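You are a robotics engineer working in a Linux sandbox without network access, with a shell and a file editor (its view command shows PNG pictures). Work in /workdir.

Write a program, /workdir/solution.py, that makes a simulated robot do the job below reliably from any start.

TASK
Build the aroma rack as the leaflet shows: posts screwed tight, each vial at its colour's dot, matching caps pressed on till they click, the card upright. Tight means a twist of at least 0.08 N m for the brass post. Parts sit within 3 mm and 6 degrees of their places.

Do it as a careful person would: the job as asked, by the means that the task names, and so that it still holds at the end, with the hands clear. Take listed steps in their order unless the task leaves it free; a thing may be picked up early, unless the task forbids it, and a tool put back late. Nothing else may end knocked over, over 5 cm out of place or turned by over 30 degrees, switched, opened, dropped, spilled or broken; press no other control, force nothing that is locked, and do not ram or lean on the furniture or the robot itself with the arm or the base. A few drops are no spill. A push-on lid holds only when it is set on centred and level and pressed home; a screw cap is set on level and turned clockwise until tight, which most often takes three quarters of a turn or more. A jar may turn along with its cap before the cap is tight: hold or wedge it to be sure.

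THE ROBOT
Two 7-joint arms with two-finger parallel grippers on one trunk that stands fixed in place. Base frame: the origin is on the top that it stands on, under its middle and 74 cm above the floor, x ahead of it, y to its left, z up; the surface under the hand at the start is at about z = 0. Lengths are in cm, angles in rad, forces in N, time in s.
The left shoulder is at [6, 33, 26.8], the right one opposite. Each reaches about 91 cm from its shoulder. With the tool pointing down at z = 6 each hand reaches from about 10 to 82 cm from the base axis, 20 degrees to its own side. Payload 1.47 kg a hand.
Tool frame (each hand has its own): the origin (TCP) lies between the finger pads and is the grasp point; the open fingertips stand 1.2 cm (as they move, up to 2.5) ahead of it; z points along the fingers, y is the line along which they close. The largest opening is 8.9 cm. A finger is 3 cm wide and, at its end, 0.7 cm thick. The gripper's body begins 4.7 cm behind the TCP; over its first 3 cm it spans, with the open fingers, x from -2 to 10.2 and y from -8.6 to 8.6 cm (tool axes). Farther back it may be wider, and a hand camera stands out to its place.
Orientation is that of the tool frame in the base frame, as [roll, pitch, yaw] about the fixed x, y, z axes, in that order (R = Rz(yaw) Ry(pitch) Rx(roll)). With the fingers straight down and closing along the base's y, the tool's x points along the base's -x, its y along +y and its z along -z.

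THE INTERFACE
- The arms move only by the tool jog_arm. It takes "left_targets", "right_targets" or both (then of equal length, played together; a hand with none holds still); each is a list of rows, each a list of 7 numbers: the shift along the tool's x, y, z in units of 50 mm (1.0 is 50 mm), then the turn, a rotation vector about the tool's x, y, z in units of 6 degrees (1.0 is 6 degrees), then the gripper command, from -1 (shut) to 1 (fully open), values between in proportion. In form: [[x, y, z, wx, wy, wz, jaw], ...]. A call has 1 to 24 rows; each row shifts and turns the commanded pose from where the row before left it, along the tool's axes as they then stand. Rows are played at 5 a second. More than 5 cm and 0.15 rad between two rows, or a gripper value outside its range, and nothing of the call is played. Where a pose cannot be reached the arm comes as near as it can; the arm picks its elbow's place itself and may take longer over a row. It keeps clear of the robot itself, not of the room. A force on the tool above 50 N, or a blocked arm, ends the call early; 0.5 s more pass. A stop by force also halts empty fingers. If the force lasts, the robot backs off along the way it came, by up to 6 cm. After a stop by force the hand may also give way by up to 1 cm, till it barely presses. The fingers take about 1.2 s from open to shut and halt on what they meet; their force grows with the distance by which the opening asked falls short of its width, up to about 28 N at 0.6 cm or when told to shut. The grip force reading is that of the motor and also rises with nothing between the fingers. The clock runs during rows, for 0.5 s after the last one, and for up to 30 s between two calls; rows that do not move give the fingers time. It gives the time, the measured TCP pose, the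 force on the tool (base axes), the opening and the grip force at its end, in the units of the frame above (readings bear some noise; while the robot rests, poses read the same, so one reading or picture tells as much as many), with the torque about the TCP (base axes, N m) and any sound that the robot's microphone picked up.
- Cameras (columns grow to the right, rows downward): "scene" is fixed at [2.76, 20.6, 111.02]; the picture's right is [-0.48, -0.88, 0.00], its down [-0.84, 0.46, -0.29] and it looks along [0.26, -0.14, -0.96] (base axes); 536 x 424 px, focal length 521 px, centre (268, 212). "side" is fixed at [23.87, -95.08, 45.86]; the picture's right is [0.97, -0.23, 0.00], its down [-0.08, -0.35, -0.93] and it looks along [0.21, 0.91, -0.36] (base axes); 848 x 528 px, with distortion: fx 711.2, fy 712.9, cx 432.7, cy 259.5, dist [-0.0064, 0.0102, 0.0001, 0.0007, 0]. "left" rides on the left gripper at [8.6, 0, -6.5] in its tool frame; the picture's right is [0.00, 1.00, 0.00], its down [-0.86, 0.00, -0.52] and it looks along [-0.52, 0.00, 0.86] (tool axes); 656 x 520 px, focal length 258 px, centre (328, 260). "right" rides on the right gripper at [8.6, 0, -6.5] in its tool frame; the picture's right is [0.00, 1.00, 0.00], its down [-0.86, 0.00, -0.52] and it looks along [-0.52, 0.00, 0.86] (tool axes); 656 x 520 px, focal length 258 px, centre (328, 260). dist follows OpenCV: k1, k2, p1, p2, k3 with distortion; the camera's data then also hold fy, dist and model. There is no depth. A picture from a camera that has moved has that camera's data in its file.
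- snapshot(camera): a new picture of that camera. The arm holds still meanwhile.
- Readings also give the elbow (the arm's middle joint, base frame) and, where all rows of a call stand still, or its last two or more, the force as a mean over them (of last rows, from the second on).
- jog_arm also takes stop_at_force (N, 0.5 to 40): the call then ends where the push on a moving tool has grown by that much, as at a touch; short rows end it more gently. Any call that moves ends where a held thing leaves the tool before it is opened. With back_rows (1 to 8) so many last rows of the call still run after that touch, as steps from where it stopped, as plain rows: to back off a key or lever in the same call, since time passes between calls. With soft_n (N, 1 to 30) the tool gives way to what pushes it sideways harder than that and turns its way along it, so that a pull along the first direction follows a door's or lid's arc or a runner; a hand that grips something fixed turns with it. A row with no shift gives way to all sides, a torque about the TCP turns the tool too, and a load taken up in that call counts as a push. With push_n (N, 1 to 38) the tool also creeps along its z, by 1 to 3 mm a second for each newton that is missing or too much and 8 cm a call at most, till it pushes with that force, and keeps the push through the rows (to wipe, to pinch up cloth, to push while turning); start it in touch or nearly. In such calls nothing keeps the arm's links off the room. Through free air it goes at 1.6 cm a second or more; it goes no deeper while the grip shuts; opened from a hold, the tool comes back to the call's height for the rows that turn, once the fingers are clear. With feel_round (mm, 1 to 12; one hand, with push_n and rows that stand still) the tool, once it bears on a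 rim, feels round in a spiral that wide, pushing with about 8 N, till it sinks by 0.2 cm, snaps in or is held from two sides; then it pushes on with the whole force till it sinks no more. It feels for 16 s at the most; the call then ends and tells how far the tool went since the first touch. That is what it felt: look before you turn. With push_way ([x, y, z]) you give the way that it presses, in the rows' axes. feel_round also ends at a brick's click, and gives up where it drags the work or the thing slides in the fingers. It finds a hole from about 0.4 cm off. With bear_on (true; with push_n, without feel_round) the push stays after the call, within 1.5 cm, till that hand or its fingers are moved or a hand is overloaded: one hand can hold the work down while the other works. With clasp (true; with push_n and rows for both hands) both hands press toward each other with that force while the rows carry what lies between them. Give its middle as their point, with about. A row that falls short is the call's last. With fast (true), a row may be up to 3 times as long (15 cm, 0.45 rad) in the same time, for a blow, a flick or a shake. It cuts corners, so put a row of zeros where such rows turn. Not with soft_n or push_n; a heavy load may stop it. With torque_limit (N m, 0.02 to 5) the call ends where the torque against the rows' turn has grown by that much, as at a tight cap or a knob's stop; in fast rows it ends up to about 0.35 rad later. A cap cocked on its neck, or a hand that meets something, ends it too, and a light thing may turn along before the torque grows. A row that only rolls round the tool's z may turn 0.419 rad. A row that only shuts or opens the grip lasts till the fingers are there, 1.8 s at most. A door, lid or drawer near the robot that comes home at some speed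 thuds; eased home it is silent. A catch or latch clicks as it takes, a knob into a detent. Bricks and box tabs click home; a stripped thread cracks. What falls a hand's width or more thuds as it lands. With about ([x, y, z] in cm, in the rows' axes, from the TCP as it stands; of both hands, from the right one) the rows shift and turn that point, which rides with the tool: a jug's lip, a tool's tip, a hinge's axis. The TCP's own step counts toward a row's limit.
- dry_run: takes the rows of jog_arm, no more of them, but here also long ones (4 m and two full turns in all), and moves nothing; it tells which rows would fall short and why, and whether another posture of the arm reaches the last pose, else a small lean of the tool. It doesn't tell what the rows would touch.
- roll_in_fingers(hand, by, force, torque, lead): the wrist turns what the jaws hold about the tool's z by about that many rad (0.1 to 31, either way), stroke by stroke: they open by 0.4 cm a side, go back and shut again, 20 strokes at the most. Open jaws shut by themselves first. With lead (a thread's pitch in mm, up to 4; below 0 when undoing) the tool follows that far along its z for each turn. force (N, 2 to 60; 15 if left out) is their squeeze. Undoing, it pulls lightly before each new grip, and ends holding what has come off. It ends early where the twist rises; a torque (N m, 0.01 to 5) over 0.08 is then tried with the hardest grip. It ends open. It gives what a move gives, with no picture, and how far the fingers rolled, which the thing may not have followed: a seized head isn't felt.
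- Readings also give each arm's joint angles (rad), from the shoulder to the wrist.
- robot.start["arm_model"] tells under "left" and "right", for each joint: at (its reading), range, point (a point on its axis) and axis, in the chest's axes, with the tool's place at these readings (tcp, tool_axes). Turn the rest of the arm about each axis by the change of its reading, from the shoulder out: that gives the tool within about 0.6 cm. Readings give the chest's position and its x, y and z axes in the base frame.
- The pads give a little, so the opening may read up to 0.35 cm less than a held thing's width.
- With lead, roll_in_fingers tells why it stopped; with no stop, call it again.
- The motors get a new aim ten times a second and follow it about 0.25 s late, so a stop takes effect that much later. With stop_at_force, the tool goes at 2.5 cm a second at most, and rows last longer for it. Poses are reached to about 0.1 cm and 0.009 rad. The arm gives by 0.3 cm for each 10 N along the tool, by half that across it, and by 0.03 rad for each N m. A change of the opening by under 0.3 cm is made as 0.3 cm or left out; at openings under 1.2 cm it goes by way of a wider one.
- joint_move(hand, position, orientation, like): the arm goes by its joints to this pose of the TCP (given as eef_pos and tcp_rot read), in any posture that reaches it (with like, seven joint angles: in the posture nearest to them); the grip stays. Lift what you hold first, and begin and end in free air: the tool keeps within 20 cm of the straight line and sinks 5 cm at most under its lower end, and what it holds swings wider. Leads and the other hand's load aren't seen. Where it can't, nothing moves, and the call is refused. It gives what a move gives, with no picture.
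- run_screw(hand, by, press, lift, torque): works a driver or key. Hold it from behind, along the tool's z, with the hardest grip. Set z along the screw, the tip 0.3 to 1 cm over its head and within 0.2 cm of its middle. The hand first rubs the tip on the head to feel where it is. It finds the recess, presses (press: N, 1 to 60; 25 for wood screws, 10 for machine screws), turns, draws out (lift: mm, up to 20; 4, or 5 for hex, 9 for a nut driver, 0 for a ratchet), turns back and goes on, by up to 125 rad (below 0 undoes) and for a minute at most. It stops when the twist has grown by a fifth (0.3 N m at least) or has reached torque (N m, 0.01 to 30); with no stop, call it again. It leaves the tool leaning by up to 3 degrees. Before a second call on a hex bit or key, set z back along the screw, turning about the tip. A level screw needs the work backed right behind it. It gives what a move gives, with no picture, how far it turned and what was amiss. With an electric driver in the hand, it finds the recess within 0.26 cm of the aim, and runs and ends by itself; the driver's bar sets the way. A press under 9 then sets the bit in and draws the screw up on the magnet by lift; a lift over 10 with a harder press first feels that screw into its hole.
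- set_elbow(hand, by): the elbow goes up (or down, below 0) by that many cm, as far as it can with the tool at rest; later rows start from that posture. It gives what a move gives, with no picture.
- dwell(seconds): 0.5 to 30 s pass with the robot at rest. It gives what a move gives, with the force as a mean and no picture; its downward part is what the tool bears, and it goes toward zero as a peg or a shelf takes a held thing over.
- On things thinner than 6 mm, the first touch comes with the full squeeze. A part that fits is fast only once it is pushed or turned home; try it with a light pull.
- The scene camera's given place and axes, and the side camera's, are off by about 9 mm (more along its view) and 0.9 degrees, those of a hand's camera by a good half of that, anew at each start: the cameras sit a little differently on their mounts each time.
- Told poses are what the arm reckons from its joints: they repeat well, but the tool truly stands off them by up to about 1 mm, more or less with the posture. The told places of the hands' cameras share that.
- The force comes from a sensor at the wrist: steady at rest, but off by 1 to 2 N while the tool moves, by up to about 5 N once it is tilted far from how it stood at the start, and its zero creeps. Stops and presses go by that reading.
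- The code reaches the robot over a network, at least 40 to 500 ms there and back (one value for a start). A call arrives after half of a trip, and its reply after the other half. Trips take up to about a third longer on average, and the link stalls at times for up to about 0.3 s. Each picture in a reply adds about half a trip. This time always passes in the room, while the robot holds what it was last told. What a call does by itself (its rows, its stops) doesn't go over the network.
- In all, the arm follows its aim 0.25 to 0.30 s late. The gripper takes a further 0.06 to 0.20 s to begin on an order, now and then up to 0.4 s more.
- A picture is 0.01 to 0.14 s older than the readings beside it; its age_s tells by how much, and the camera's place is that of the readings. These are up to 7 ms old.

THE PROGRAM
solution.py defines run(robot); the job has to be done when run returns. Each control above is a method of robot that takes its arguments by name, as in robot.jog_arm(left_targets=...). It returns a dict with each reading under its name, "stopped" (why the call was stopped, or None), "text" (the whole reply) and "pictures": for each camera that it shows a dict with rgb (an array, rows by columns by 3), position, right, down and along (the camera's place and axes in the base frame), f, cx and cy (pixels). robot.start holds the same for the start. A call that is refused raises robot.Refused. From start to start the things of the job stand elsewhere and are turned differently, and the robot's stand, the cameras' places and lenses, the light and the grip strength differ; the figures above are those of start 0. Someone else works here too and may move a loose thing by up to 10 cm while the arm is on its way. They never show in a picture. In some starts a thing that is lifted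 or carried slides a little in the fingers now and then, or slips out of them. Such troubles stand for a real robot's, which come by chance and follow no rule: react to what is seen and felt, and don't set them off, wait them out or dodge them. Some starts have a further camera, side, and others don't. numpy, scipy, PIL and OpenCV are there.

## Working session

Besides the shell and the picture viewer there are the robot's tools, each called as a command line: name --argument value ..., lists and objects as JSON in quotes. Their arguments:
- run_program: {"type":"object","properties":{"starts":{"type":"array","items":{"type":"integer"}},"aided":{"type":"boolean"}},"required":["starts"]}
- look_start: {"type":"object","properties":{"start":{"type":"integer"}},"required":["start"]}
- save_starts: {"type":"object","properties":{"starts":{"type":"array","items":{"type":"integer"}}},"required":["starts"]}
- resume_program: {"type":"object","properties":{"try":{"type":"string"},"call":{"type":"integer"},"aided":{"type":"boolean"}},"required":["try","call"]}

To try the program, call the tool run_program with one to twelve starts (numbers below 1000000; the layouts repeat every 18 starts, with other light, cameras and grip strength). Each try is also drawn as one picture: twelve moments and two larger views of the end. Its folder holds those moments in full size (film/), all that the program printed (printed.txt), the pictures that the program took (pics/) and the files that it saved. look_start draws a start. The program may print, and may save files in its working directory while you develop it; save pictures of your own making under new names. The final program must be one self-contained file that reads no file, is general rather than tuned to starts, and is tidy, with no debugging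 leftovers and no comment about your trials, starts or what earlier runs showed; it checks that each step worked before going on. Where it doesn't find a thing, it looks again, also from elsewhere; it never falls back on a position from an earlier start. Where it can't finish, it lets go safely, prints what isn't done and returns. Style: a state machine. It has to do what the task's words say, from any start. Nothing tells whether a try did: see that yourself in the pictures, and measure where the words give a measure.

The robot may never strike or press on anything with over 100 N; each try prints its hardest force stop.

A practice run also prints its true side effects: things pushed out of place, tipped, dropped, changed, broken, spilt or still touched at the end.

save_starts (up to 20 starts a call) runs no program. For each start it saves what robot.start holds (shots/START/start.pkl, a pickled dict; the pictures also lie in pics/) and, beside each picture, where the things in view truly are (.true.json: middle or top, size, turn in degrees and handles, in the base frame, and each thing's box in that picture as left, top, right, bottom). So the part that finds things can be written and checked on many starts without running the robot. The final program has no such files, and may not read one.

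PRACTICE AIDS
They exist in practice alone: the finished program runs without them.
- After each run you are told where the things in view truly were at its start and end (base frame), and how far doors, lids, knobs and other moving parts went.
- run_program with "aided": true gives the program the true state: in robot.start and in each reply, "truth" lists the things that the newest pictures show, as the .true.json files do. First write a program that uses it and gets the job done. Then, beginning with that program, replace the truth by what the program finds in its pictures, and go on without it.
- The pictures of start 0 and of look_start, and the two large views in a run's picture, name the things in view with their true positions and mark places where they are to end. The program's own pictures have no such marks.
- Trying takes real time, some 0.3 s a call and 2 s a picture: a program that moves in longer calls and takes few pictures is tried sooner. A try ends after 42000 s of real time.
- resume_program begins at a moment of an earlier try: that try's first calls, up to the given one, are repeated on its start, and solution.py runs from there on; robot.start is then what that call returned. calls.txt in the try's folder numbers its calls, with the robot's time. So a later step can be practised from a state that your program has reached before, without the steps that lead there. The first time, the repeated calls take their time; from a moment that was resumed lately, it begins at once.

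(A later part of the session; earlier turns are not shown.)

```bash
cd /workdir; cat src/f_see.py src/h_eyes.py
```

```text
# ---------------------------------------------------------------------------------------------
# Pictures, and fitting the parts' outlines to their edges
# ---------------------------------------------------------------------------------------------

CHANNEL_WEIGHTS = np.array([1.0, 1.5, 1.5], np.float32)
CLEAR_EDGE = 2.0
# Each colour's hue in degrees, and the chroma from which it stands out from wood and board.
HUES = {"red": (23, 9), "yellow": (93, 24), "green": (150, 3), "purple": (-50, 6)}
# How far, in cm, one round after the other of a fit looks for edges.
CLOSE = (0.15, 0.1, 0.06, 0.05, 0.05)
NEAR = (0.4, 0.3, 0.2) + CLOSE
WIDE = (1.2, 1.0, 0.8, 0.6, 0.5) + NEAR


def finger_solids(opening):
    """What the gripper hides of its own camera's picture, in the tool frame."""
    tip, pad = reach_of_tips(opening), opening / 2
    solids = [box((8.0, 30, 6), z=-10.5)]
    for side in (-1, 1):
        solids += [box((3.3, 0.95, 2.0), 0, side * (pad + 0.35), tip - 1.85),
                   box((3.5, 1.6, 4.0), 0, side * (pad + 0.65), tip - 5.3),
                   box((4.2, 6.5, 5.0), 0, side * (pad + 2.6), tip - 8.9)]
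    return solids


class View:
    """A hand camera's picture; mounts holds what is known of how each camera sits off its place."""

    def __init__(self, picture, told, hand, tool, opening, mounts):
        self.told, self.hand, self.tool, self.mounts = told, hand, tool, mounts
        self.focus = float(picture["f"])
        self.centre = np.array([picture["cx"], picture["cy"]], float) - 0.5
        self.rgb = cv2.GaussianBlur(np.asarray(picture["rgb"])[:, :, :3].astype(np.float32) / 255, (0, 0), 0.7)
        self.lab = cv2.cvtColor(self.rgb, cv2.COLOR_RGB2Lab) * CHANNEL_WEIGHTS
        self.size = np.array(self.rgb.shape[1::-1])
        self.fingers = [solid.moved(tool) for solid in finger_solids(opening)]
        pixels = np.mgrid[:self.size[0]:8, :self.size[1]:8].T
        rays = np.dstack([(pixels - self.centre) / self.focus, np.ones(pixels.shape[:2])])
        clear = self.shows(apply(self.frame, 40 * rays.reshape(-1, 3)), border=-1).reshape(pixels.shape[:2])
        self.clear = cv2.erode(clear.astype(np.float32), None)

    @property
    def frame(self):
        return self.told @ self.mounts[self.hand]

    def likeness(self, colour):
        """How much each pixel looks like the colour, from 0 to 1."""
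        light, a, b = cv2.split(self.lab / CHANNEL_WEIGHTS)
        if colour == "brass":
            warmth = np.log((self.rgb[..., 0] + self.rgb[..., 1] + 0.06) / (2 * self.rgb[..., 2] + 0.06))
            usual = np.median(warmth[::8, ::8][(self.clear > 0) & (b[::8, ::8] > np.percentile(b[::8, ::8], 30))])
            terms = [(warmth - usual - 0.12) / 0.3, (b - 1.3 * np.abs(a)) / 5]
        elif colour == "black":
            terms = [(7 - b) / 4, (b + 14) / 4, (8 - np.abs(a)) / 4, (62 - light) / 15]
        else:
            hue, least = HUES[colour]
            cos, sin = math.cos(hue * DEG), math.sin(hue * DEG)
            terms = [(a * cos + b * sin - 1.5 * np.abs(b * cos - a * sin) - least) / 10]
        return np.clip(np.min(terms, 0), 0, 1)

    def project(self, points):
        local = apply(inverse(self.frame), points)
        return self.centre + self.focus * local[..., :2] / np.maximum(local[..., 2:], 0.1)

    def shows(self, points, solids=(), border=4):
        pixels, eye = self.project(points), self.frame[:3, 3]
        shown = ((pixels > border) & (pixels < self.size - 1 - border)).all(-1)
        for solid in (*solids, *self.fingers):
            if shown.any():
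                shown[shown] = ~solid.hides(points[shown], eye)
        return shown

    @staticmethod
    def read(image, pixels):
        """The image's values at a two-dimensional array of pixels."""
        return cv2.remap(image, pixels.astype(np.float32), None, cv2.INTER_LINEAR, borderMode=cv2.BORDER_REPLICATE)

    def edges(self, points, tangents, reach):
        """Looks across each stretch of outline: its normal, and the offset and strength of the edge."""
        pixels = self.project(points)
        along = unit(self.project(points + 0.01 * tangents) - pixels)
        across = along[:, ::-1] * (1, -1)
        steps = np.arange(-math.ceil(reach) - 2, math.ceil(reach) + 2.1, 0.5)
        line = pixels[:, None] + steps[:, None] * across[:, None]
        profile = sum(self.read(self.lab, line + shift * along[:, None]) for shift in (-1.2, 0, 1.2)) / 3
        slope = np.linalg.norm(profile[:, 4:] - profile[:, :-4], axis=-1) / 2
        before, middle, after = slope[:, :-2], slope[:, 1:-1], slope[:, 2:]
        offsets = steps[3:-3] + 0.25 * (after - before) / np.maximum(2 * middle - before - after, 1e-6)
        strength = middle ** 2 / (middle ** 2 + CLEAR_EDGE ** 2) * np.sqrt(middle / (slope.max(1)[:, None] + 1e-6))
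        strength *= (middle >= before) & (middle > after)
        best = np.argmax(strength * np.exp(-(steps[3:-3] / reach) ** 2), 1)
        rows = np.arange(len(points))
        return across, np.clip(offsets[rows, best], -reach - 1, reach + 1), strength[rows, best]


class Outline:
    """The edges of a shape, as points with tangents; those of round sides depend on the eye."""

    def __init__(self, solids, spacing):
        self.solids, self.spacing = solids, spacing
        self.points, self.tangents, self.sides = np.zeros((0, 3)), np.zeros((0, 3)), []

    def add(self, points, tangents):
        self.points = np.vstack([self.points, points])
        self.tangents = np.vstack([self.tangents, np.broadcast_to(tangents, np.shape(points))])
        return self

    def spread(self, start, end):
        count = max(1, round(length(end - start) / self.spacing))
        return start + (np.arange(count)[:, None] + 0.5) / count * (end - start)

    def line(self, start, end):
        start, end = np.array(start, float), np.array(end, float)
        return self.add(self.spread(start, end), unit(end - start))

    def rectangle(self, size, x, y, z):
        corners = np.array([(-1, -1, 0), (1, -1, 0), (1, 1, 0), (-1, 1, 0)]) * (size[0] / 2, size[1] / 2, 0)
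        for start, end in zip(corners, np.roll(corners, 1, 0)):
            self.line(start + (x, y, z), end + (x, y, z))
        return self

    def uprights(self, size):
        for x, y in itertools.product((-size[0] / 2, size[0] / 2), (-size[1] / 2, size[1] / 2)):
            self.line((x, y, 0), (x, y, size[2]))
        return self.rectangle(size, 0, 0, 0)

    def circles(self, radius, xs, y, z):
        count = max(10, round(2 * math.pi * radius / min(self.spacing, 0.45)))
        outward = np.array([level(angle) for angle in np.arange(count) * 2 * math.pi / count])
        for x in xs:
            self.add(radius * outward + (x, y, z), np.cross(EZ, outward))
        return self

    def drum(self, radius, low, high, ends=(0, 1)):
        self.sides.append((radius, self.spread(low * EZ, high * EZ)))
        for end in ends:
            self.circles(radius, [0], 0, (low, high)[end])
        return self

    def seen(self, frame, view, hiders=()):
        """The points and tangents, in the base frame, that the view shows of the shape."""
        points, tangents = [self.points], [self.tangents]
        eye = apply(inverse(frame), view.frame[:3, 3])
        for radius, axis in self.sides:
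            if length(eye[:2]) > 1.5 * radius:
                for side in (-1, 1):
                    points.append(axis + radius * level(heading(eye) + side * math.acos(radius / length(eye[:2]))))
                    tangents.append(np.tile(EZ, (len(axis), 1)))
        points, tangents = apply(frame, np.vstack(points)), np.vstack(tangents) @ frame[:3, :3].T
        shown = view.shows(points, [*hiders, *(solid.moved(frame) for solid in self.solids)])
        return points[shown], tangents[shown]


def board_outline():
    outline = Outline([], 1.0).rectangle(BOARD, 0, 0, BOARD_TOP)
    for x, y in BOARD_RINGS:
        outline.circles(RING_RADIUS, [x], y, BOARD_TOP + RING_HEIGHT)
    return outline


OUTLINES = {
    "board": board_outline(),
    "base": Outline(SHAPES["base"], 0.8).rectangle(BASE, 0, 0, BASE[2])
    .circles(HOLE_RADIUS, ROW_X + HOLES, ROW_Y, BASE[2]).circles(DOT_RIM_RADIUS, ROW_X + HOLES, DOT_Y, DOT_Z)
    .circles(DOT_RADIUS, ROW_X + HOLES, DOT_Y, DOT_Z).rectangle(HOLDER, SLOT_X, ROW_Y, BASE[2] + HOLDER[2]),
    "rail": Outline(SHAPES["rail"], 0.6).rectangle(RAIL, 0, 0, RAIL[2]).circles(HOLE_RADIUS, HOLES, 0, RAIL[2])
    .circles(PIN_HOLE_RADIUS, (-PIN_HOLE_X, PIN_HOLE_X), 0, RAIL[2]),
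    "card": Outline(SHAPES["card"], 0.3).rectangle(CARD, 0, 0, CARD[2]).uprights(CARD),
    "post": Outline(SHAPES["post"], 0.2).drum(POST_RADIUS, 0, POST_SHOULDER)
    .drum(PIN_RADIUS, POST_SHOULDER, PIN_TOP, []).circles(0.2, [0], 0, POST_LENGTH),
    "vial": Outline(SHAPES["vial"], 0.2).drum(VIAL_RADIUS, *BAND).drum(STOPPER_RADIUS, *STOPPER),
    "cap": Outline(SHAPES["cap"], 0.2).drum(CAP_RADIUS, 0, CAP_RIM)}


def fit(outline, frame, views, doubt, reaches=NEAR, pivot=None, hiders=(), calibrate=None):
    """Moves an outline onto the edges in the views; gives its pose.

    doubt says how far the pose may be off along and about the axes of the pivot.  With calibrate,
    the doubt of the cameras' mounts, these are corrected as well.
    """
    pivot = pose(frame[:3, 3]) if pivot is None else pivot
    mounts = views[0].mounts
    hands = sorted({view.hand for view in views}) if calibrate is not None else []
    prior = np.concatenate([doubt] + [calibrate] * len(hands)) ** -2.0
    total = np.concatenate([np.zeros(6)] + [[*mounts[h][:3, 3], *turn_vector(mounts[h][:3, :3])] for h in hands])
    in_pivot = inverse(pivot) @ frame
    for distance in reaches:
        normal, pull = np.diag(prior), -prior * total
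        for view in views:
            points, tangents = outline.seen(frame, view, hiders)
            if len(points) < 4:
                continue
            camera = view.frame
            local = apply(inverse(camera), points)
            reach = float(np.clip(distance * view.focus / local[:, 2].mean(), 1.5, 20))
            across, offsets, strength = view.edges(points, tangents, reach)
            slope = np.column_stack([across, -(across * local[:, :2]).sum(1) / local[:, 2]])
            slope *= view.focus / local[:, 2:]
            turned = slope @ camera[:3, :3].T @ pivot[:3, :3]
            rows = np.zeros((len(points), len(prior)))
            rows[:, :6] = np.hstack([turned, np.cross(apply(inverse(pivot), points) - total[:3], turned)])
            if hands:
                first = 6 + 6 * hands.index(view.hand)
                rows[:, first:first + 6] = -np.hstack([slope, np.cross(local, slope)])
            weights = strength / (1 + (2 * offsets / reach) ** 2) / (0.6 * reach) ** 2
            normal += rows.T @ (weights[:, None] * rows)
            pull += rows.T @ (weights * offsets)
        total = total + np.linalg.solve(normal, pull)
        frame = pivot @ twist(total[:6]) @ in_pivot
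        for index, hand in enumerate(hands, 1):
            mounts[hand] = twist(total[6 * index:6 * index + 6])
    return frame


def support(outline, frame, views, hiders=()):
    """How well edges bear out the outline, from 0 to 1, and in how many whole views' worth."""
    found, count = 0.0, 0
    for view in views:
        points, tangents = outline.seen(frame, view, hiders)
        if len(points) >= 4:
            _, offsets, strength = view.edges(points, tangents, 2.0)
            found += (strength * np.exp(-offsets ** 2 / 2)).sum()
            count += len(points)
    return found / max(count, 1), count / len(outline.points)


# ---------------------------------------------------------------------------------------------
# Looking
# ---------------------------------------------------------------------------------------------

CAMERA, SIGHT = np.array([8.6, 0, -6.5]), unit([-0.27, 0, 0.96])
# Where the right hand looks over its half of the table (x, y, yaw in degrees); the left mirrors it.
SURVEY = ((32, -36, 0), (28, -46, 90), (26, -18, -90), (24, -8, 0), (42, -12, 0), (30, -10, 100))
# Places on the right that the survey shows badly or not at all; those on the left mirror them.
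NOOKS = ((2, -20), (4, -46), (-6, -32), (14, -52), (12, -24), (12, 0), (34, -52), (54, -20), (54, 0))
# From which sides each camera looks at the base to be calibrated (yaw, pitch, roll in degrees).
CALIBRATION = ((-100, 22, 0), (-100, -22, 0), (0, 0, 25), (0, 0, -25), (100, 22, 0), (100, -22, 0))
SURE = 0.4


def camera_pose(picture):
    axes = np.array([picture["right"], picture["down"], picture["along"]], float).T
    return pose(picture["position"], Rotation.from_matrix(axes).as_matrix())


def aimed_at(point, rotation, distance):
    return pose(point - rotation @ (CAMERA + distance * SIGHT), rotation)


class Eyes:
    """Takes pictures with the hand cameras and keeps the world's poses true to them."""

    def __init__(self, body):
        self.body, self.planner, self.world = body, body.planner, body.planner.world
        self.mounts = {hand: np.eye(4) for hand in HANDS}
        self.tool_from_camera = {hand: inverse(camera_pose(body.reading["pictures"][hand])) @ body.tool(hand)
                                 for hand in HANDS}

    def snap(self, hand):
        picture = self.body.robot.snapshot(camera=hand)["pictures"][hand]
        told = camera_pose(picture)
        return View(picture, told, hand, told @ self.tool_from_camera[hand], self.body.opening(hand), self.mounts)

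    def visit(self, hands, tools, costs):
        """Takes a picture from the cheapest of the tool poses that a hand gets to; gives [view] or []."""
        body, tools, options = self.body, np.array(tools), []
        free = np.flatnonzero(np.min(self.planner.hand_gaps(tools, OPEN), 0) > 1.9)
        free = free[np.argsort(np.asarray(costs)[free], kind="stable")[:40]]
        for hand in hands if len(free) else ():
            postures, strain = self.planner.postures(hand, tools[free, None], OPEN)
            effort = 0.1 * np.abs(postures - body.posture(hand)).max(1) + 0.4 * body.is_parked(hand)
            options += [(cost, hand, tools[index], posture) for cost, index, posture
                        in zip(strain + effort + np.asarray(costs)[free], free, postures) if cost < np.inf]
        for _, hand, tool, posture in sorted(options, key=lambda option: option[0])[:2]:
            try:
                body.reach(hand, tool, posture)
            except NoWay as trouble:
                note("visit", trouble)
                continue
            body.set_jaw(hand, OPEN)
            return [self.snap(hand)]
        note("no view", hands, tools[0, :3, 3])
        return []

    def survey(self, hand, lean=-15):
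        side, views = 1 if hand == "right" else -1, []
        for x, y, yaw in SURVEY:
            tools = [pose((x, (y + inward) * side, 24), tool_down(yaw * side * DEG, lean * DEG))
                     for inward in (0, 4, 8, 12)]
            views += self.visit([hand], tools, 0.1 * np.arange(4))
        return views

    def calibrate(self, views):
        """Finds how the cameras sit on the hands by looking at the base from many sides."""
        world, close = self.world, []
        target = apply(world.base.pose, (ROW_X, 0, BASE[2]))
        for hand in sorted(HANDS, key=self.body.is_parked):
            bearing = heading(target - self.planner.arms[hand].foot)
            for yaw, pitch, roll in CALIBRATION:
                tools = [aimed_at(target, tool_down(bearing + (yaw + swing) * DEG, pitch * share * DEG,
                                                    roll * share * DEG), distance)
                         for distance, share, swing in itertools.product((18, 22), (1, 0.6), (0, 20, -20))]
                close += self.visit([hand], tools, 0.1 * np.arange(len(tools)))
        frame = fit(OUTLINES["base"], world.base.pose, views + close, doubt_of(1, 0.6, 0.06, 0.05), WIDE,
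                    calibrate=MOUNT_DOUBT)
        score = merit(world.base, frame, close or views, [])
        note("calibrated", score, len(close), *[np.r_[m[:3, 3], turn_vector(m[:3, :3]) / DEG] for m in self.mounts.values()],
             part=world.base, frame=frame)
        if score < 0.6:
            self.mounts.update({hand: np.eye(4) for hand in HANDS})
            raise Trouble("the cameras could not be calibrated")
        world.set_base(frame)

    def look_at(self, point, earlier=(), without=(), axis=None, distances=(15, 19, 24)):
        """A close, unhindered view of the point, from another side than the earlier views and across the axis."""
        tools = np.array([aimed_at(point, tool_down(yaw * DEG, pitch * DEG), distance) for distance in distances
                          for yaw in range(0, 360, 30) for pitch in (-30, -15, 0, 15)])
        eyes = (tools @ (*CAMERA, 1))[:, :3]
        sights = unit(eyes - point)
        costs = 0.04 * np.linalg.norm(eyes - point, axis=1) + 2 * np.maximum(0, 0.85 - sights[:, 2])
        for view in earlier:
            costs += 3 * np.maximum(0, 0.7 - np.linalg.norm(sights - unit(view.frame[:3, 3] - point), axis=1))
        if axis is not None:
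            costs += 2 * np.abs(sights @ axis)
        around = point + np.vstack([np.zeros(3), 1.5 * np.eye(3)[:2], -1.5 * np.eye(3)[:2]])
        solids = [solid for solid in self.world.things(without) + self.world.frame + self.world.room()
                  if solid.distance(point) < 25]
        costs += [0.6 * np.any([solid.hides(around, eye) for solid in solids] or [[False]], 0).sum() for eye in eyes]
        return self.visit(HANDS, tools, costs)

    def study(self, part):
        """Looks closely at a round part from two sides and fits it afresh; tells whether it is there."""
        views, lying = [], is_lying(part.pose)
        for _ in range(2):
            views += self.look_at(middle_of(part), views, [part], part.pose[:3, 2] if lying else None)
        if lying and views:
            starts = [shifted(part.pose, slide * part.pose[:3, 2]) for slide in (0, -0.6, 0.6)]
            part.pose = best_lying(part, starts, views, self.world, self.world.things([part]))
        self.review(views, [part])
        return bool(views) and (self.confirm(part, views) or self.detect([part], views, middle_of(part)))

    def refit(self, part, views):
        """Fits a resting part again from where it was: how well that holds, and its pose."""
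        outline, frame, hiders = OUTLINES[part.kind], part.pose, self.world.things([part])
        if part.kind not in PAINTED:
            loose = tilt(frame) > 0.7 * DEG
            doubt = doubt_of(0.3, 0.05 if loose else 0.005, 0.01 if loose else 0.0005, 0.03)
            frame = fit(outline, frame, views, doubt, hiders=hiders)
        elif is_lying(frame):
            frame = fit_lying(outline, frame, middle_of(part), views, NEAR, hiders, 0.02, 0.01)
        else:
            frame = fit(outline, frame, views, doubt_of(0.4, 0.005, 0.003, 1e-3), hiders=hiders)
        return merit(part, frame, views, hiders), frame

    def confirm(self, part, views, least=SURE):
        """Moves a resting part to where the views show it; tells whether it is about where it was."""
        score, frame = self.refit(part, views)
        note("confirm", part.name, score, frame[:3, 3] - part.pose[:3, 3], part=part, frame=frame)
        if score > least:
            self.world.place(part, frame)
        return score > least

    def in_view(self, part, views):
        """How much of the part's outline the views should show."""
        hiders = self.world.things([part])
        outline = OUTLINES[part.kind]
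        return max([len(outline.seen(part.pose, view, hiders)[0]) / len(outline.points) for view in views
                    if length(view.frame[:3, 3] - middle_of(part)) < 28 + 0.5 * SHAPES[part.kind][0].half[0]], default=0)

    def review(self, views, without):
        """Brings the board and the loose parts up to date that the views show well; notes those that are gone."""
        world = self.world
        if views:
            world.board = fit(OUTLINES["board"], world.board, views, doubt_of(0.03, 1e-3, 1e-4, 3e-4), CLOSE,
                              hiders=world.things())
        for part in world.parts:
            if part not in without and part.pose is not None and part.seat is None and self.in_view(part, views) > 0.45:
                score, frame = self.refit(part, views)
                if score > SURE:
                    world.place(part, frame)
                elif score < SURE / 2:
                    note("doubt", part.name, score, part=part, frame=part.pose)
                    part.doubted = True

    def detect(self, parts, views, around=None, least=SURE):
        """Searches the views for parts of one kind, all over or around a point; tells whether all were found."""
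        world, kind = self.world, parts[0].kind
        top = TopView() if around is None else patch_around(around, 16 + SHAPES[kind][0].half[0])
        for part in parts:
            if part.pose is not None:
                part.last = middle_of(part)
            world.place(part, None)
        if kind not in PAINTED:
            finder = {"base": find_base, "rail": find_rail, "card": find_card}[kind]
            world.place(parts[0], finder(views, world, top))
        else:
            frames = find_standing(parts, views, world, top)
            found = allot(parts, frames, views, world)
            for group in [parts] if kind == "post" else [[part] for part in parts]:
                if kind == "post" or found.get(group[0], (0,))[0] < 0.55:
                    frames += find_lying(group, views, world, top)
            for part, (score, frame) in allot(parts, frames, views, world).items():
                note("detect", part.name, score, frame[:3, 3], part=part, frame=frame) if score < 0.55 or len(parts) == 1 else None
                world.place(part, frame if score > least else None)
        return all(part.pose is not None for part in parts)

    def seek(self, part):
        """Looks for a part: where it was last, then all over the table, then in every nook."""
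        last, views = part.last if part.pose is None else middle_of(part), []
        if last is not None:
            last = np.array([*last[:2], 1.5])
            for distances in ((26, 30), (26, 30), (20, 26, 32)):
                views += self.look_at(last, views, [part], distances=distances)
                if len(views) > 1 and self.detect([part], views, last):
                    return
            for hand in sorted(HANDS, key=self.body.is_parked):
                views = self.survey(hand, -5)
                if views and self.detect([part], views):
                    return
        side = 1 if part.kind in ("cap", "card") else -1
        for x, y in [(x, y * mirror) for mirror in (side, -side) for x, y in NOOKS]:
            point = np.array([x, y, 1.0])
            views = self.look_at(point, distances=(22, 28, 34))
            views += self.look_at(point, views, distances=(22, 28, 34))
            if views and self.detect([part], views, point):
                return
        raise Hopeless(f"the {part.name} is nowhere to be seen")
```

```bash
cd /workdir; cat src/g_find.py
```

```text
# ---------------------------------------------------------------------------------------------
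# Finding the parts in pictures
# ---------------------------------------------------------------------------------------------

TABLE_LOW, TABLE_HIGH = np.array([-14.0, -64.0]), np.array([70.0, 64.0])
PIN_CONTRAST = 12.0
MOUNT_DOUBT = np.array([0.3, 0.3, 0.8, 0.01, 0.01, 0.01])
# Radius, lower and upper end of the coloured stretch of the round parts.
PAINTED = {"post": (POST_RADIUS, 0, POST_SHOULDER), "vial": (VIAL_RADIUS, *BAND), "cap": (CAP_RADIUS, 0, CAP_RIM)}


class TopView:
    """A patch of the table as a grid, on which pictures are laid out as if seen from above."""

    def __init__(self, low=TABLE_LOW, high=TABLE_HIGH, step=0.15):
        self.low, self.step = np.maximum(low, TABLE_LOW), step
        axes = [np.arange(a, max(b, a + 1), step) for a, b in zip(self.low, np.minimum(high, TABLE_HIGH))]
        self.points = np.stack(np.meshgrid(*axes, [0.0], indexing="ij"), -1)[:, :, 0].astype(np.float32)

    def lay(self, view, image, height):
        """The image on the grid at that height, and how much each cell of it is worth."""
        points = self.points + np.multiply.outer(height, EZ)
        pixels = view.project(points)
        steepness = unit(view.frame[:3, 3] - points)[..., 2]
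        worth = view.read(view.clear, pixels / 8) * np.clip(5 * (steepness - 0.5), 0, 1)
        return view.read(image, pixels), (worth * ((pixels > 4) & (pixels < view.size - 5)).all(-1)).astype(np.float32)

    def edge_field(self, views, height):
        """The edges that the views agree on at that height, as doubled angles of their normals."""
        field, total = 0.0, 0.0
        for view in views:
            lab, worth = self.lay(view, view.lab, height)
            dx, dy = (cv2.Sobel(lab, -1, *order, scale=1 / 8) for order in ((0, 1), (1, 0)))
            xx, yy, xy = ((a * b).sum(-1) for a, b in ((dx, dx), (dy, dy), (dx, dy)))
            field = field + np.dstack([xx - yy, 2 * xy]) * (worth / (xx + yy + 1.5 ** 2))[..., None]
            total = total + worth
        return field / np.maximum(total, min(len(views), 1.5))[..., None]

    def match(self, field, outline, yaw=0.0):
        """For each cell, how well the edges follow a flat outline that is centred on it."""
        cells = np.round((outline.points @ turn(EZ * yaw).T)[:, :2] / self.step).astype(int)
        angles = 2 * (np.arctan2(outline.tangents[:, 1], outline.tangents[:, 0]) + yaw)
        half = np.abs(cells).max(0)
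        result = 0.0
        for channel, weights in enumerate((np.cos(angles), np.sin(angles))):
            kernel = np.zeros(2 * half + 1, np.float32)
            np.add.at(kernel, tuple((cells + half).T), -weights / len(cells))
            result = result + cv2.filter2D(field[..., channel], -1, kernel, borderType=cv2.BORDER_CONSTANT)
        return result

    def rings(self, field, radius):
        return self.match(field, Outline([], 0.1).circles(radius, [0], 0, 0))

    def peaks(self, scores, count, apart=1.2, least=0.0):
        size = 2 * round(apart / self.step) + 1
        tops = (scores >= cv2.dilate(scores, np.ones((size, size), np.uint8))) & (scores > least)
        return self.points[tops][np.argsort(-scores[tops])[:count]].astype(float)

    def read(self, scores, points):
        cells = ((points[..., :2] - self.low) / self.step)[..., ::-1].astype(np.float32)
        return cv2.remap(scores, cells, None, cv2.INTER_LINEAR)

    def rows(self, combs, count, yaws):
        """Poses at which rows of five circles, given as (ring scores, sideways offset), fit best."""
        middles = self.peaks(combs[0][0], 60)
        if not len(middles):
            return []
        along = np.array([level(yaw) for yaw in yaws])
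        scores = np.mean([np.sqrt(np.maximum(self.read(cv2.dilate(rings, None), middles[:, None] + x * along
                                                       + y * np.cross(EZ, along)), 0))
                          for rings, y in combs for x in HOLES], 0)
        return [(scores[index].max(), flat_pose(*middles[index], yaws[scores[index].argmax()]))
                for index in np.argsort(-scores.max(1))[:count]]

    def colour_map(self, views, colour, height):
        """How much the views agree on seeing the colour at that height over each cell."""
        layers = [self.lay(view, view.likeness(colour), height) for view in views]
        return sum(layer * worth for layer, worth in layers) / np.maximum(sum(w for _, w in layers), 0.7)


def patch_around(point, reach):
    return TopView(point[:2] - reach, point[:2] + reach)


def middle_of(part, frame=None):
    frame = part.pose if frame is None else frame
    return apply(frame, EZ * HEIGHTS[part.kind] / 2)


def nearest_views(views, point, count, hiders=()):
    views = [view for view in views if view.shows(point[None], hiders, 12)[0]]
    return sorted(views, key=lambda view: length(view.frame[:3, 3] - point))[:count]


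def doubt_of(shift, rise, lean, spin):
    return np.array([shift, shift, rise, lean, lean, spin])


def fit_lying(outline, frame, middle, views, reaches, hiders=(), rise=0.3, lean=0.15):
    """Fits a round part that lies on its side, or leans on a low edge."""
    pivot = flat_pose(*middle, heading(frame[:3, 2]))
    return fit(outline, frame, views, np.array([0.6, 0.6, rise, 1e-3, lean, 0.25]), reaches, pivot, hiders)


def colour_share(part, frame, views, hiders=(), colour=None):
    """How much of the part's coloured stretch has its colour, if the part were at that pose."""
    radius, low, high = PAINTED[part.kind]
    outward = np.array([level(angle) for angle in np.arange(16) * math.pi / 8])
    shares = np.array([0.2, 0.4, 0.6, 0.8])
    points = (radius * outward + np.multiply.outer(low + shares * (high - low), EZ)[:, None]).reshape(-1, 3)
    normals = np.tile(outward, (4, 1))
    if part.kind != "vial":
        points = np.vstack([points, 0.7 * radius * outward + high * EZ, 0.7 * radius * outward])
        normals = np.vstack([normals, np.tile(EZ, (16, 1)), np.tile(-EZ, (16, 1))])
    points, normals, found = apply(frame, points), normals @ frame[:3, :3].T, []
    for view in views:
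        shown = view.shows(points, hiders) & ((unit(view.frame[:3, 3] - points) * normals).sum(1) > 0.25)
        if shown.any():
            image = view.likeness(colour or part.colour or "brass")
            found += list(view.read(image, view.project(points[shown])[None])[0])
    return float(np.mean(found)) if len(found) >= 4 else None


def find_board(views):
    top, outline = TopView(step=0.25), Outline([], 1.0).rectangle(BOARD, 0, 0, BOARD_TOP)
    field = top.edge_field(views, BOARD_TOP)
    likely = (np.abs(top.points[..., 0] - 33) < 14) & (np.abs(top.points[..., 1]) < 22)
    scores = {yaw: top.match(field, outline, yaw) * likely for yaw in np.arange(-6, 6.1, 0.5) * DEG}
    yaw = max(scores, key=lambda angle: scores[angle].max())
    frame = flat_pose(*top.points.reshape(-1, 3)[scores[yaw].argmax()], yaw)
    frame = fit(outline, frame, views, doubt_of(0.5, 1e-3, 1e-4, 0.01))
    return frame if support(outline, frame, views)[0] > 0.15 else None


def find_base(views, world, top):
    """Looks in each view by itself, so that the cameras need not be calibrated yet."""
    guesses, outline = [], OUTLINES["base"]
    for view in views:
        field = top.edge_field([view], BASE[2] + 0.5)
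        combs = [(top.rings(field, HOLE_RADIUS), 0.0), (top.rings(field, 0.8), DOT_Y - ROW_Y)]
        guesses += [(score, frame, view) for score, frame in top.rows(combs, 2, np.arange(0, 360, 1.0) * DEG)]
    found = []
    for _, frame, view in sorted(guesses, key=lambda guess: -guess[0])[:5]:
        frame = fit(outline, frame @ pose((-ROW_X, -ROW_Y, 0.5)), [view], doubt_of(1.0, 0.6, 0.06, 0.05))
        score, amount = support(outline, frame, [view])
        if score > 0.45 and amount > 0.4 and dot_colours(frame, [view]):
            found.append((score * min(amount, 0.8), frame))
    return max(found, key=lambda entry: entry[0])[1] if found else None


def dot_colours(base, views):
    """The colours of the dots, from the plain end of the base to its card slot; None if unclear."""
    ring = np.array([0.35 * level(angle) for angle in range(6)])
    points = apply(base, (ring + np.array([(ROW_X + x, DOT_Y, DOT_Z) for x in HOLES])[:, None]).reshape(-1, 3))
    table = np.zeros((5, 5))
    for view in views:
        shown = view.shows(points)
        for index, colour in enumerate(COLOURS):
            values = view.read(view.likeness(colour), view.project(points)[None])[0] * shown
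            table[:, index] += values.reshape(5, -1).mean(1)
    rows, columns = linear_sum_assignment(-table)
    return [COLOURS[index] for index in columns] if np.sort(table[rows, columns])[1] > 0.4 else None


def find_rail(views, world, top):
    outline, hiders, found = OUTLINES["rail"], world.things([world.rail]), []
    taken = np.any([s.distance(top.points + 1.5 * EZ) < 0.2 for s in world.base.solids()] or [False], 0)
    for floor in (BOARD_TOP, 0.4, 0.0):
        rings = top.rings(top.edge_field(views, floor + RAIL[2]), HOLE_RADIUS) * ~taken
        for _, frame in top.rows([(rings, 0.0)], 2, np.arange(0, 180, 1.0) * DEG):
            near = nearest_views(views, frame[:3, 3], 5) or views
            frame = fit(outline, shifted(frame, floor * EZ), near, doubt_of(1.0, 0.4, 0.05, 0.05), hiders=hiders)
            score, amount = support(outline, frame, near, hiders)
            found.append((score * min(1, amount / 0.6), frame))
    score, frame = max(found, key=lambda entry: entry[0], default=(0, None))
    return frame if score > 0.45 else None


def find_card(views, world, top):
    """Looks for the card where it stands in its stand."""
    frame = world.board @ flat_pose(*BOARD_CARD_STAND, BOARD_TOP, -math.pi / 2)
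    hiders, near = world.things([world.card]), nearest_views(views, apply(frame, 7 * EZ), 4)
    if not near:
        return None
    frame = fit(OUTLINES["card"], frame, near, doubt_of(0.3, 0.02, 0.03, 0.03), hiders=hiders)
    return frame if support(OUTLINES["card"], frame, near, hiders)[0] > 0.35 else None


def lying_guesses(part, top, scores, spot):
    """Poses on its side that put the part's coloured stretch on the coloured patch at the spot."""
    radius, low, high = PAINTED[part.kind]
    half = (high - low) / 2
    inside = [(x, y) for x in np.linspace(0.2 - half, half - 0.2, 6) for y in (0.2 - radius, radius - 0.2)]
    around = [(x, 1.75 * y) for x, y in inside] + [(-half - 0.4, y) for y in (-0.5, 0, 0.5)]
    if part.kind == "post":
        inside += [(half + x, 0) for x in (0.4, 0.9)]
    offsets = np.mgrid[-1.5:1.51:0.15, -1.5:1.51:0.15].reshape(2, -1).T
    guesses = []
    for yaw in np.arange(0, 360, 12) * DEG:
        spin = turn(EZ * yaw)[:2, :2].T
        fits = [top.read(scores, spot[:2] + offsets[:, None] + np.array(p) @ spin).mean(1) for p in (inside, around)]
        fits = fits[0] - 0.6 * fits[1]
        middle = spot + (*offsets[fits.argmax()], 0)
        guesses.append((fits.max(), axis_pose(middle - (low + half) * level(yaw), level(yaw))))
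    best = max(guess[0] for guess in guesses)
    return [frame for score, frame in guesses if score > best - 0.12]


def merit(part, frame, views, hiders):
    """How well the views bear out that the part is at that pose, from 0 to 1."""
    score, amount = support(OUTLINES[part.kind], frame, views, hiders)
    if part.kind in PAINTED:
        share = colour_share(part, frame, views, hiders)
        score *= 0.7 if share is None else min(1, share / 0.4)
    return score * min(1, amount / 0.3)


def colour_spots(part, views, world, top, height):
    scores = top.colour_map(views, part.colour or "brass", world.floor(top.points) + height)
    if part.colour == "black":
        scores = scores - cv2.GaussianBlur(scores, (0, 0), 2.5 / top.step)
    spots = top.peaks(cv2.GaussianBlur(scores, (0, 0), 0.7 / top.step), 30, 1.0, 0.15)
    return scores, free_spots(spots, world, [part], height)


def free_spots(spots, world, parts, height):
    """The spots, raised to that height over the floor, that nothing else is known to take up."""
    spots = spots * (1, 1, 0) + np.multiply.outer(world.floor(spots) + height, EZ)
    solids = [solid for part in world.parts if part not in parts for solid in part.solids()]
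    return spots[np.min([solid.distance(spots) for solid in solids + world.room() + world.frame], 0) > 0.3]


def find_standing(parts, views, world, top):
    """Poses at which round parts of one kind may stand."""
    kind, hiders = parts[0].kind, world.things(parts)
    radius, low, high = PAINTED[kind]
    rings = top.rings(top.edge_field(views, world.floor(top.points) + high), radius)
    spots = list(free_spots(top.peaks(rings, 40, 1.0, 0.15), world, parts, high)[:3 + len(parts)])
    spots += [spot for part in parts for spot in colour_spots(part, views, world, top, (low + high) / 2)[1][:3]]
    if kind == "vial":
        spots = list(free_spots(apply(world.board, [(*cup, 0) for cup in BOARD_CUPS]), world, parts, high)) + spots
    frames = []
    for spot in spots:
        near = nearest_views(views, spot, 4)
        if near and all(length(frame[:2, 3] - spot[:2]) > 0.6 for frame in frames):
            frames.append(fit(OUTLINES[kind], flat_pose(*spot[:2], float(world.floor(spot))), near,
                              doubt_of(0.6, 0.02, 0.01, 1e-3), NEAR, hiders=hiders))
    return frames


def pin_evidence(frame, views, hiders):
    """Above zero if a thin pin stands out where the post's pose puts it, below if none does."""
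    axis, found = apply(frame, np.outer(np.linspace(POST_SHOULDER + 0.3, PIN_TOP + 0.1, 6), EZ)), []
    for view in views:
        across = unit(np.cross(frame[:3, 2], view.frame[:3, 3] - axis[0]))
        points = axis[:, None] + np.outer((-0.6, -0.25, 0, 0.25, 0.6), across)
        shown = view.shows(points.reshape(-1, 3), [*hiders, SHAPES["post"][0].moved(frame)]).reshape(-1, 5).all(1)
        lab = view.read(view.lab, view.project(points))[shown]
        found += list(np.linalg.norm(lab[:, 1:4, None] - lab[:, None, ::4], axis=-1).min(2).mean(1) - PIN_CONTRAST)
    return sum(found) / (len(found) + 4)


def rested(part, frame, world):
    """The pose in which a round part that lies about there comes to rest on table and board."""
    stations = np.linspace(0, HEIGHTS[part.kind], 29)
    radii = np.max([np.where(stations <= 2 * solid.half[2] + 0.15, solid.half[0], 0) for solid in SHAPES[part.kind]], 0)
    stations -= HEIGHTS[part.kind] / 2
    middle, along = middle_of(part, frame), level(heading(frame[:3, 2]))
    leans = np.arange(-24, 24.1, 0.5) * DEG
    floors = world.floor(middle + np.outer(stations, along))
    heights = (floors + np.outer(1 / np.cos(leans), radii) - np.outer(np.sin(leans), stations)).max(1)
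    best = np.argmin(heights + np.sin(leans) * (radii ** 2 @ stations) / (radii ** 2).sum())
    axis = along * math.cos(leans[best]) + EZ * math.sin(leans[best])
    return axis_pose(np.array([*middle[:2], heights[best]]) + stations[0] * axis, axis)


def best_lying(part, starts, views, world, hiders):
    """Fits a lying part from several first guesses and keeps the pose that explains most."""
    outline, (_, low, high) = OUTLINES[part.kind], PAINTED[part.kind]

    def fitted(frame, reaches, rise=0.04):
        return fit_lying(outline, frame, middle_of(part, frame), views, reaches, hiders, rise, rise / 2)

    def evidence(frame):
        score, amount = support(outline, frame, views, hiders)
        pin = pin_evidence(frame, views, hiders) if part.kind == "post" else 0.0
        hover = middle_of(part, frame)[2] - middle_of(part, rested(part, frame, world))[2]
        return (score - 0.3) * amount / len(views) + 0.015 * pin - 0.06 * min(abs(hover), 1) + 0.4 * min(hover + 0.1, 0)

    frame = max([fitted(rested(part, start, world), NEAR[1:6]) for start in starts], key=evidence)
    ends = [frame, frame @ pose(EZ * (low + high), turn(EY * math.pi))]
    ends = [fitted(rested(part, end, world), NEAR[1:]) for end in ends]
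    raised = [fitted(shifted(end, rise * EZ), NEAR, 0.3) for end in ends for rise in (0, 0.6) if len(views) > 1]
    return max(ends + raised, key=evidence)


def find_lying(parts, views, world, top):
    """Poses at which round parts of one kind and colour may lie."""
    part, hiders, frames = parts[0], world.things(parts), []
    scores, spots = colour_spots(part, views, world, top, PAINTED[part.kind][0])
    for spot in spots[:4 + 2 * len(parts)]:
        near = nearest_views(views, spot, 4)
        if near:
            frames.append(best_lying(part, lying_guesses(part, top, scores, spot), near, world, hiders))
    return frames


def allot(parts, frames, views, world):
    """Gives each part the pose that suits it best, if any does; no two parts share a place."""
    hiders = world.things(parts)
    options = [(merit(part, frame, nearest_views(views, middle_of(part, frame), 4, hiders), hiders), part, frame)
               for part in parts for frame in frames]
    found = {}
    for score, part, frame in sorted(options, key=lambda option: -option[0]):
        apart = all(length(middle_of(part, frame) - middle_of(other, found[other][1])) > 1.4 for other in found)
        if score > 0.1 and part not in found and apart:
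            found[part] = score, frame
    return found
```

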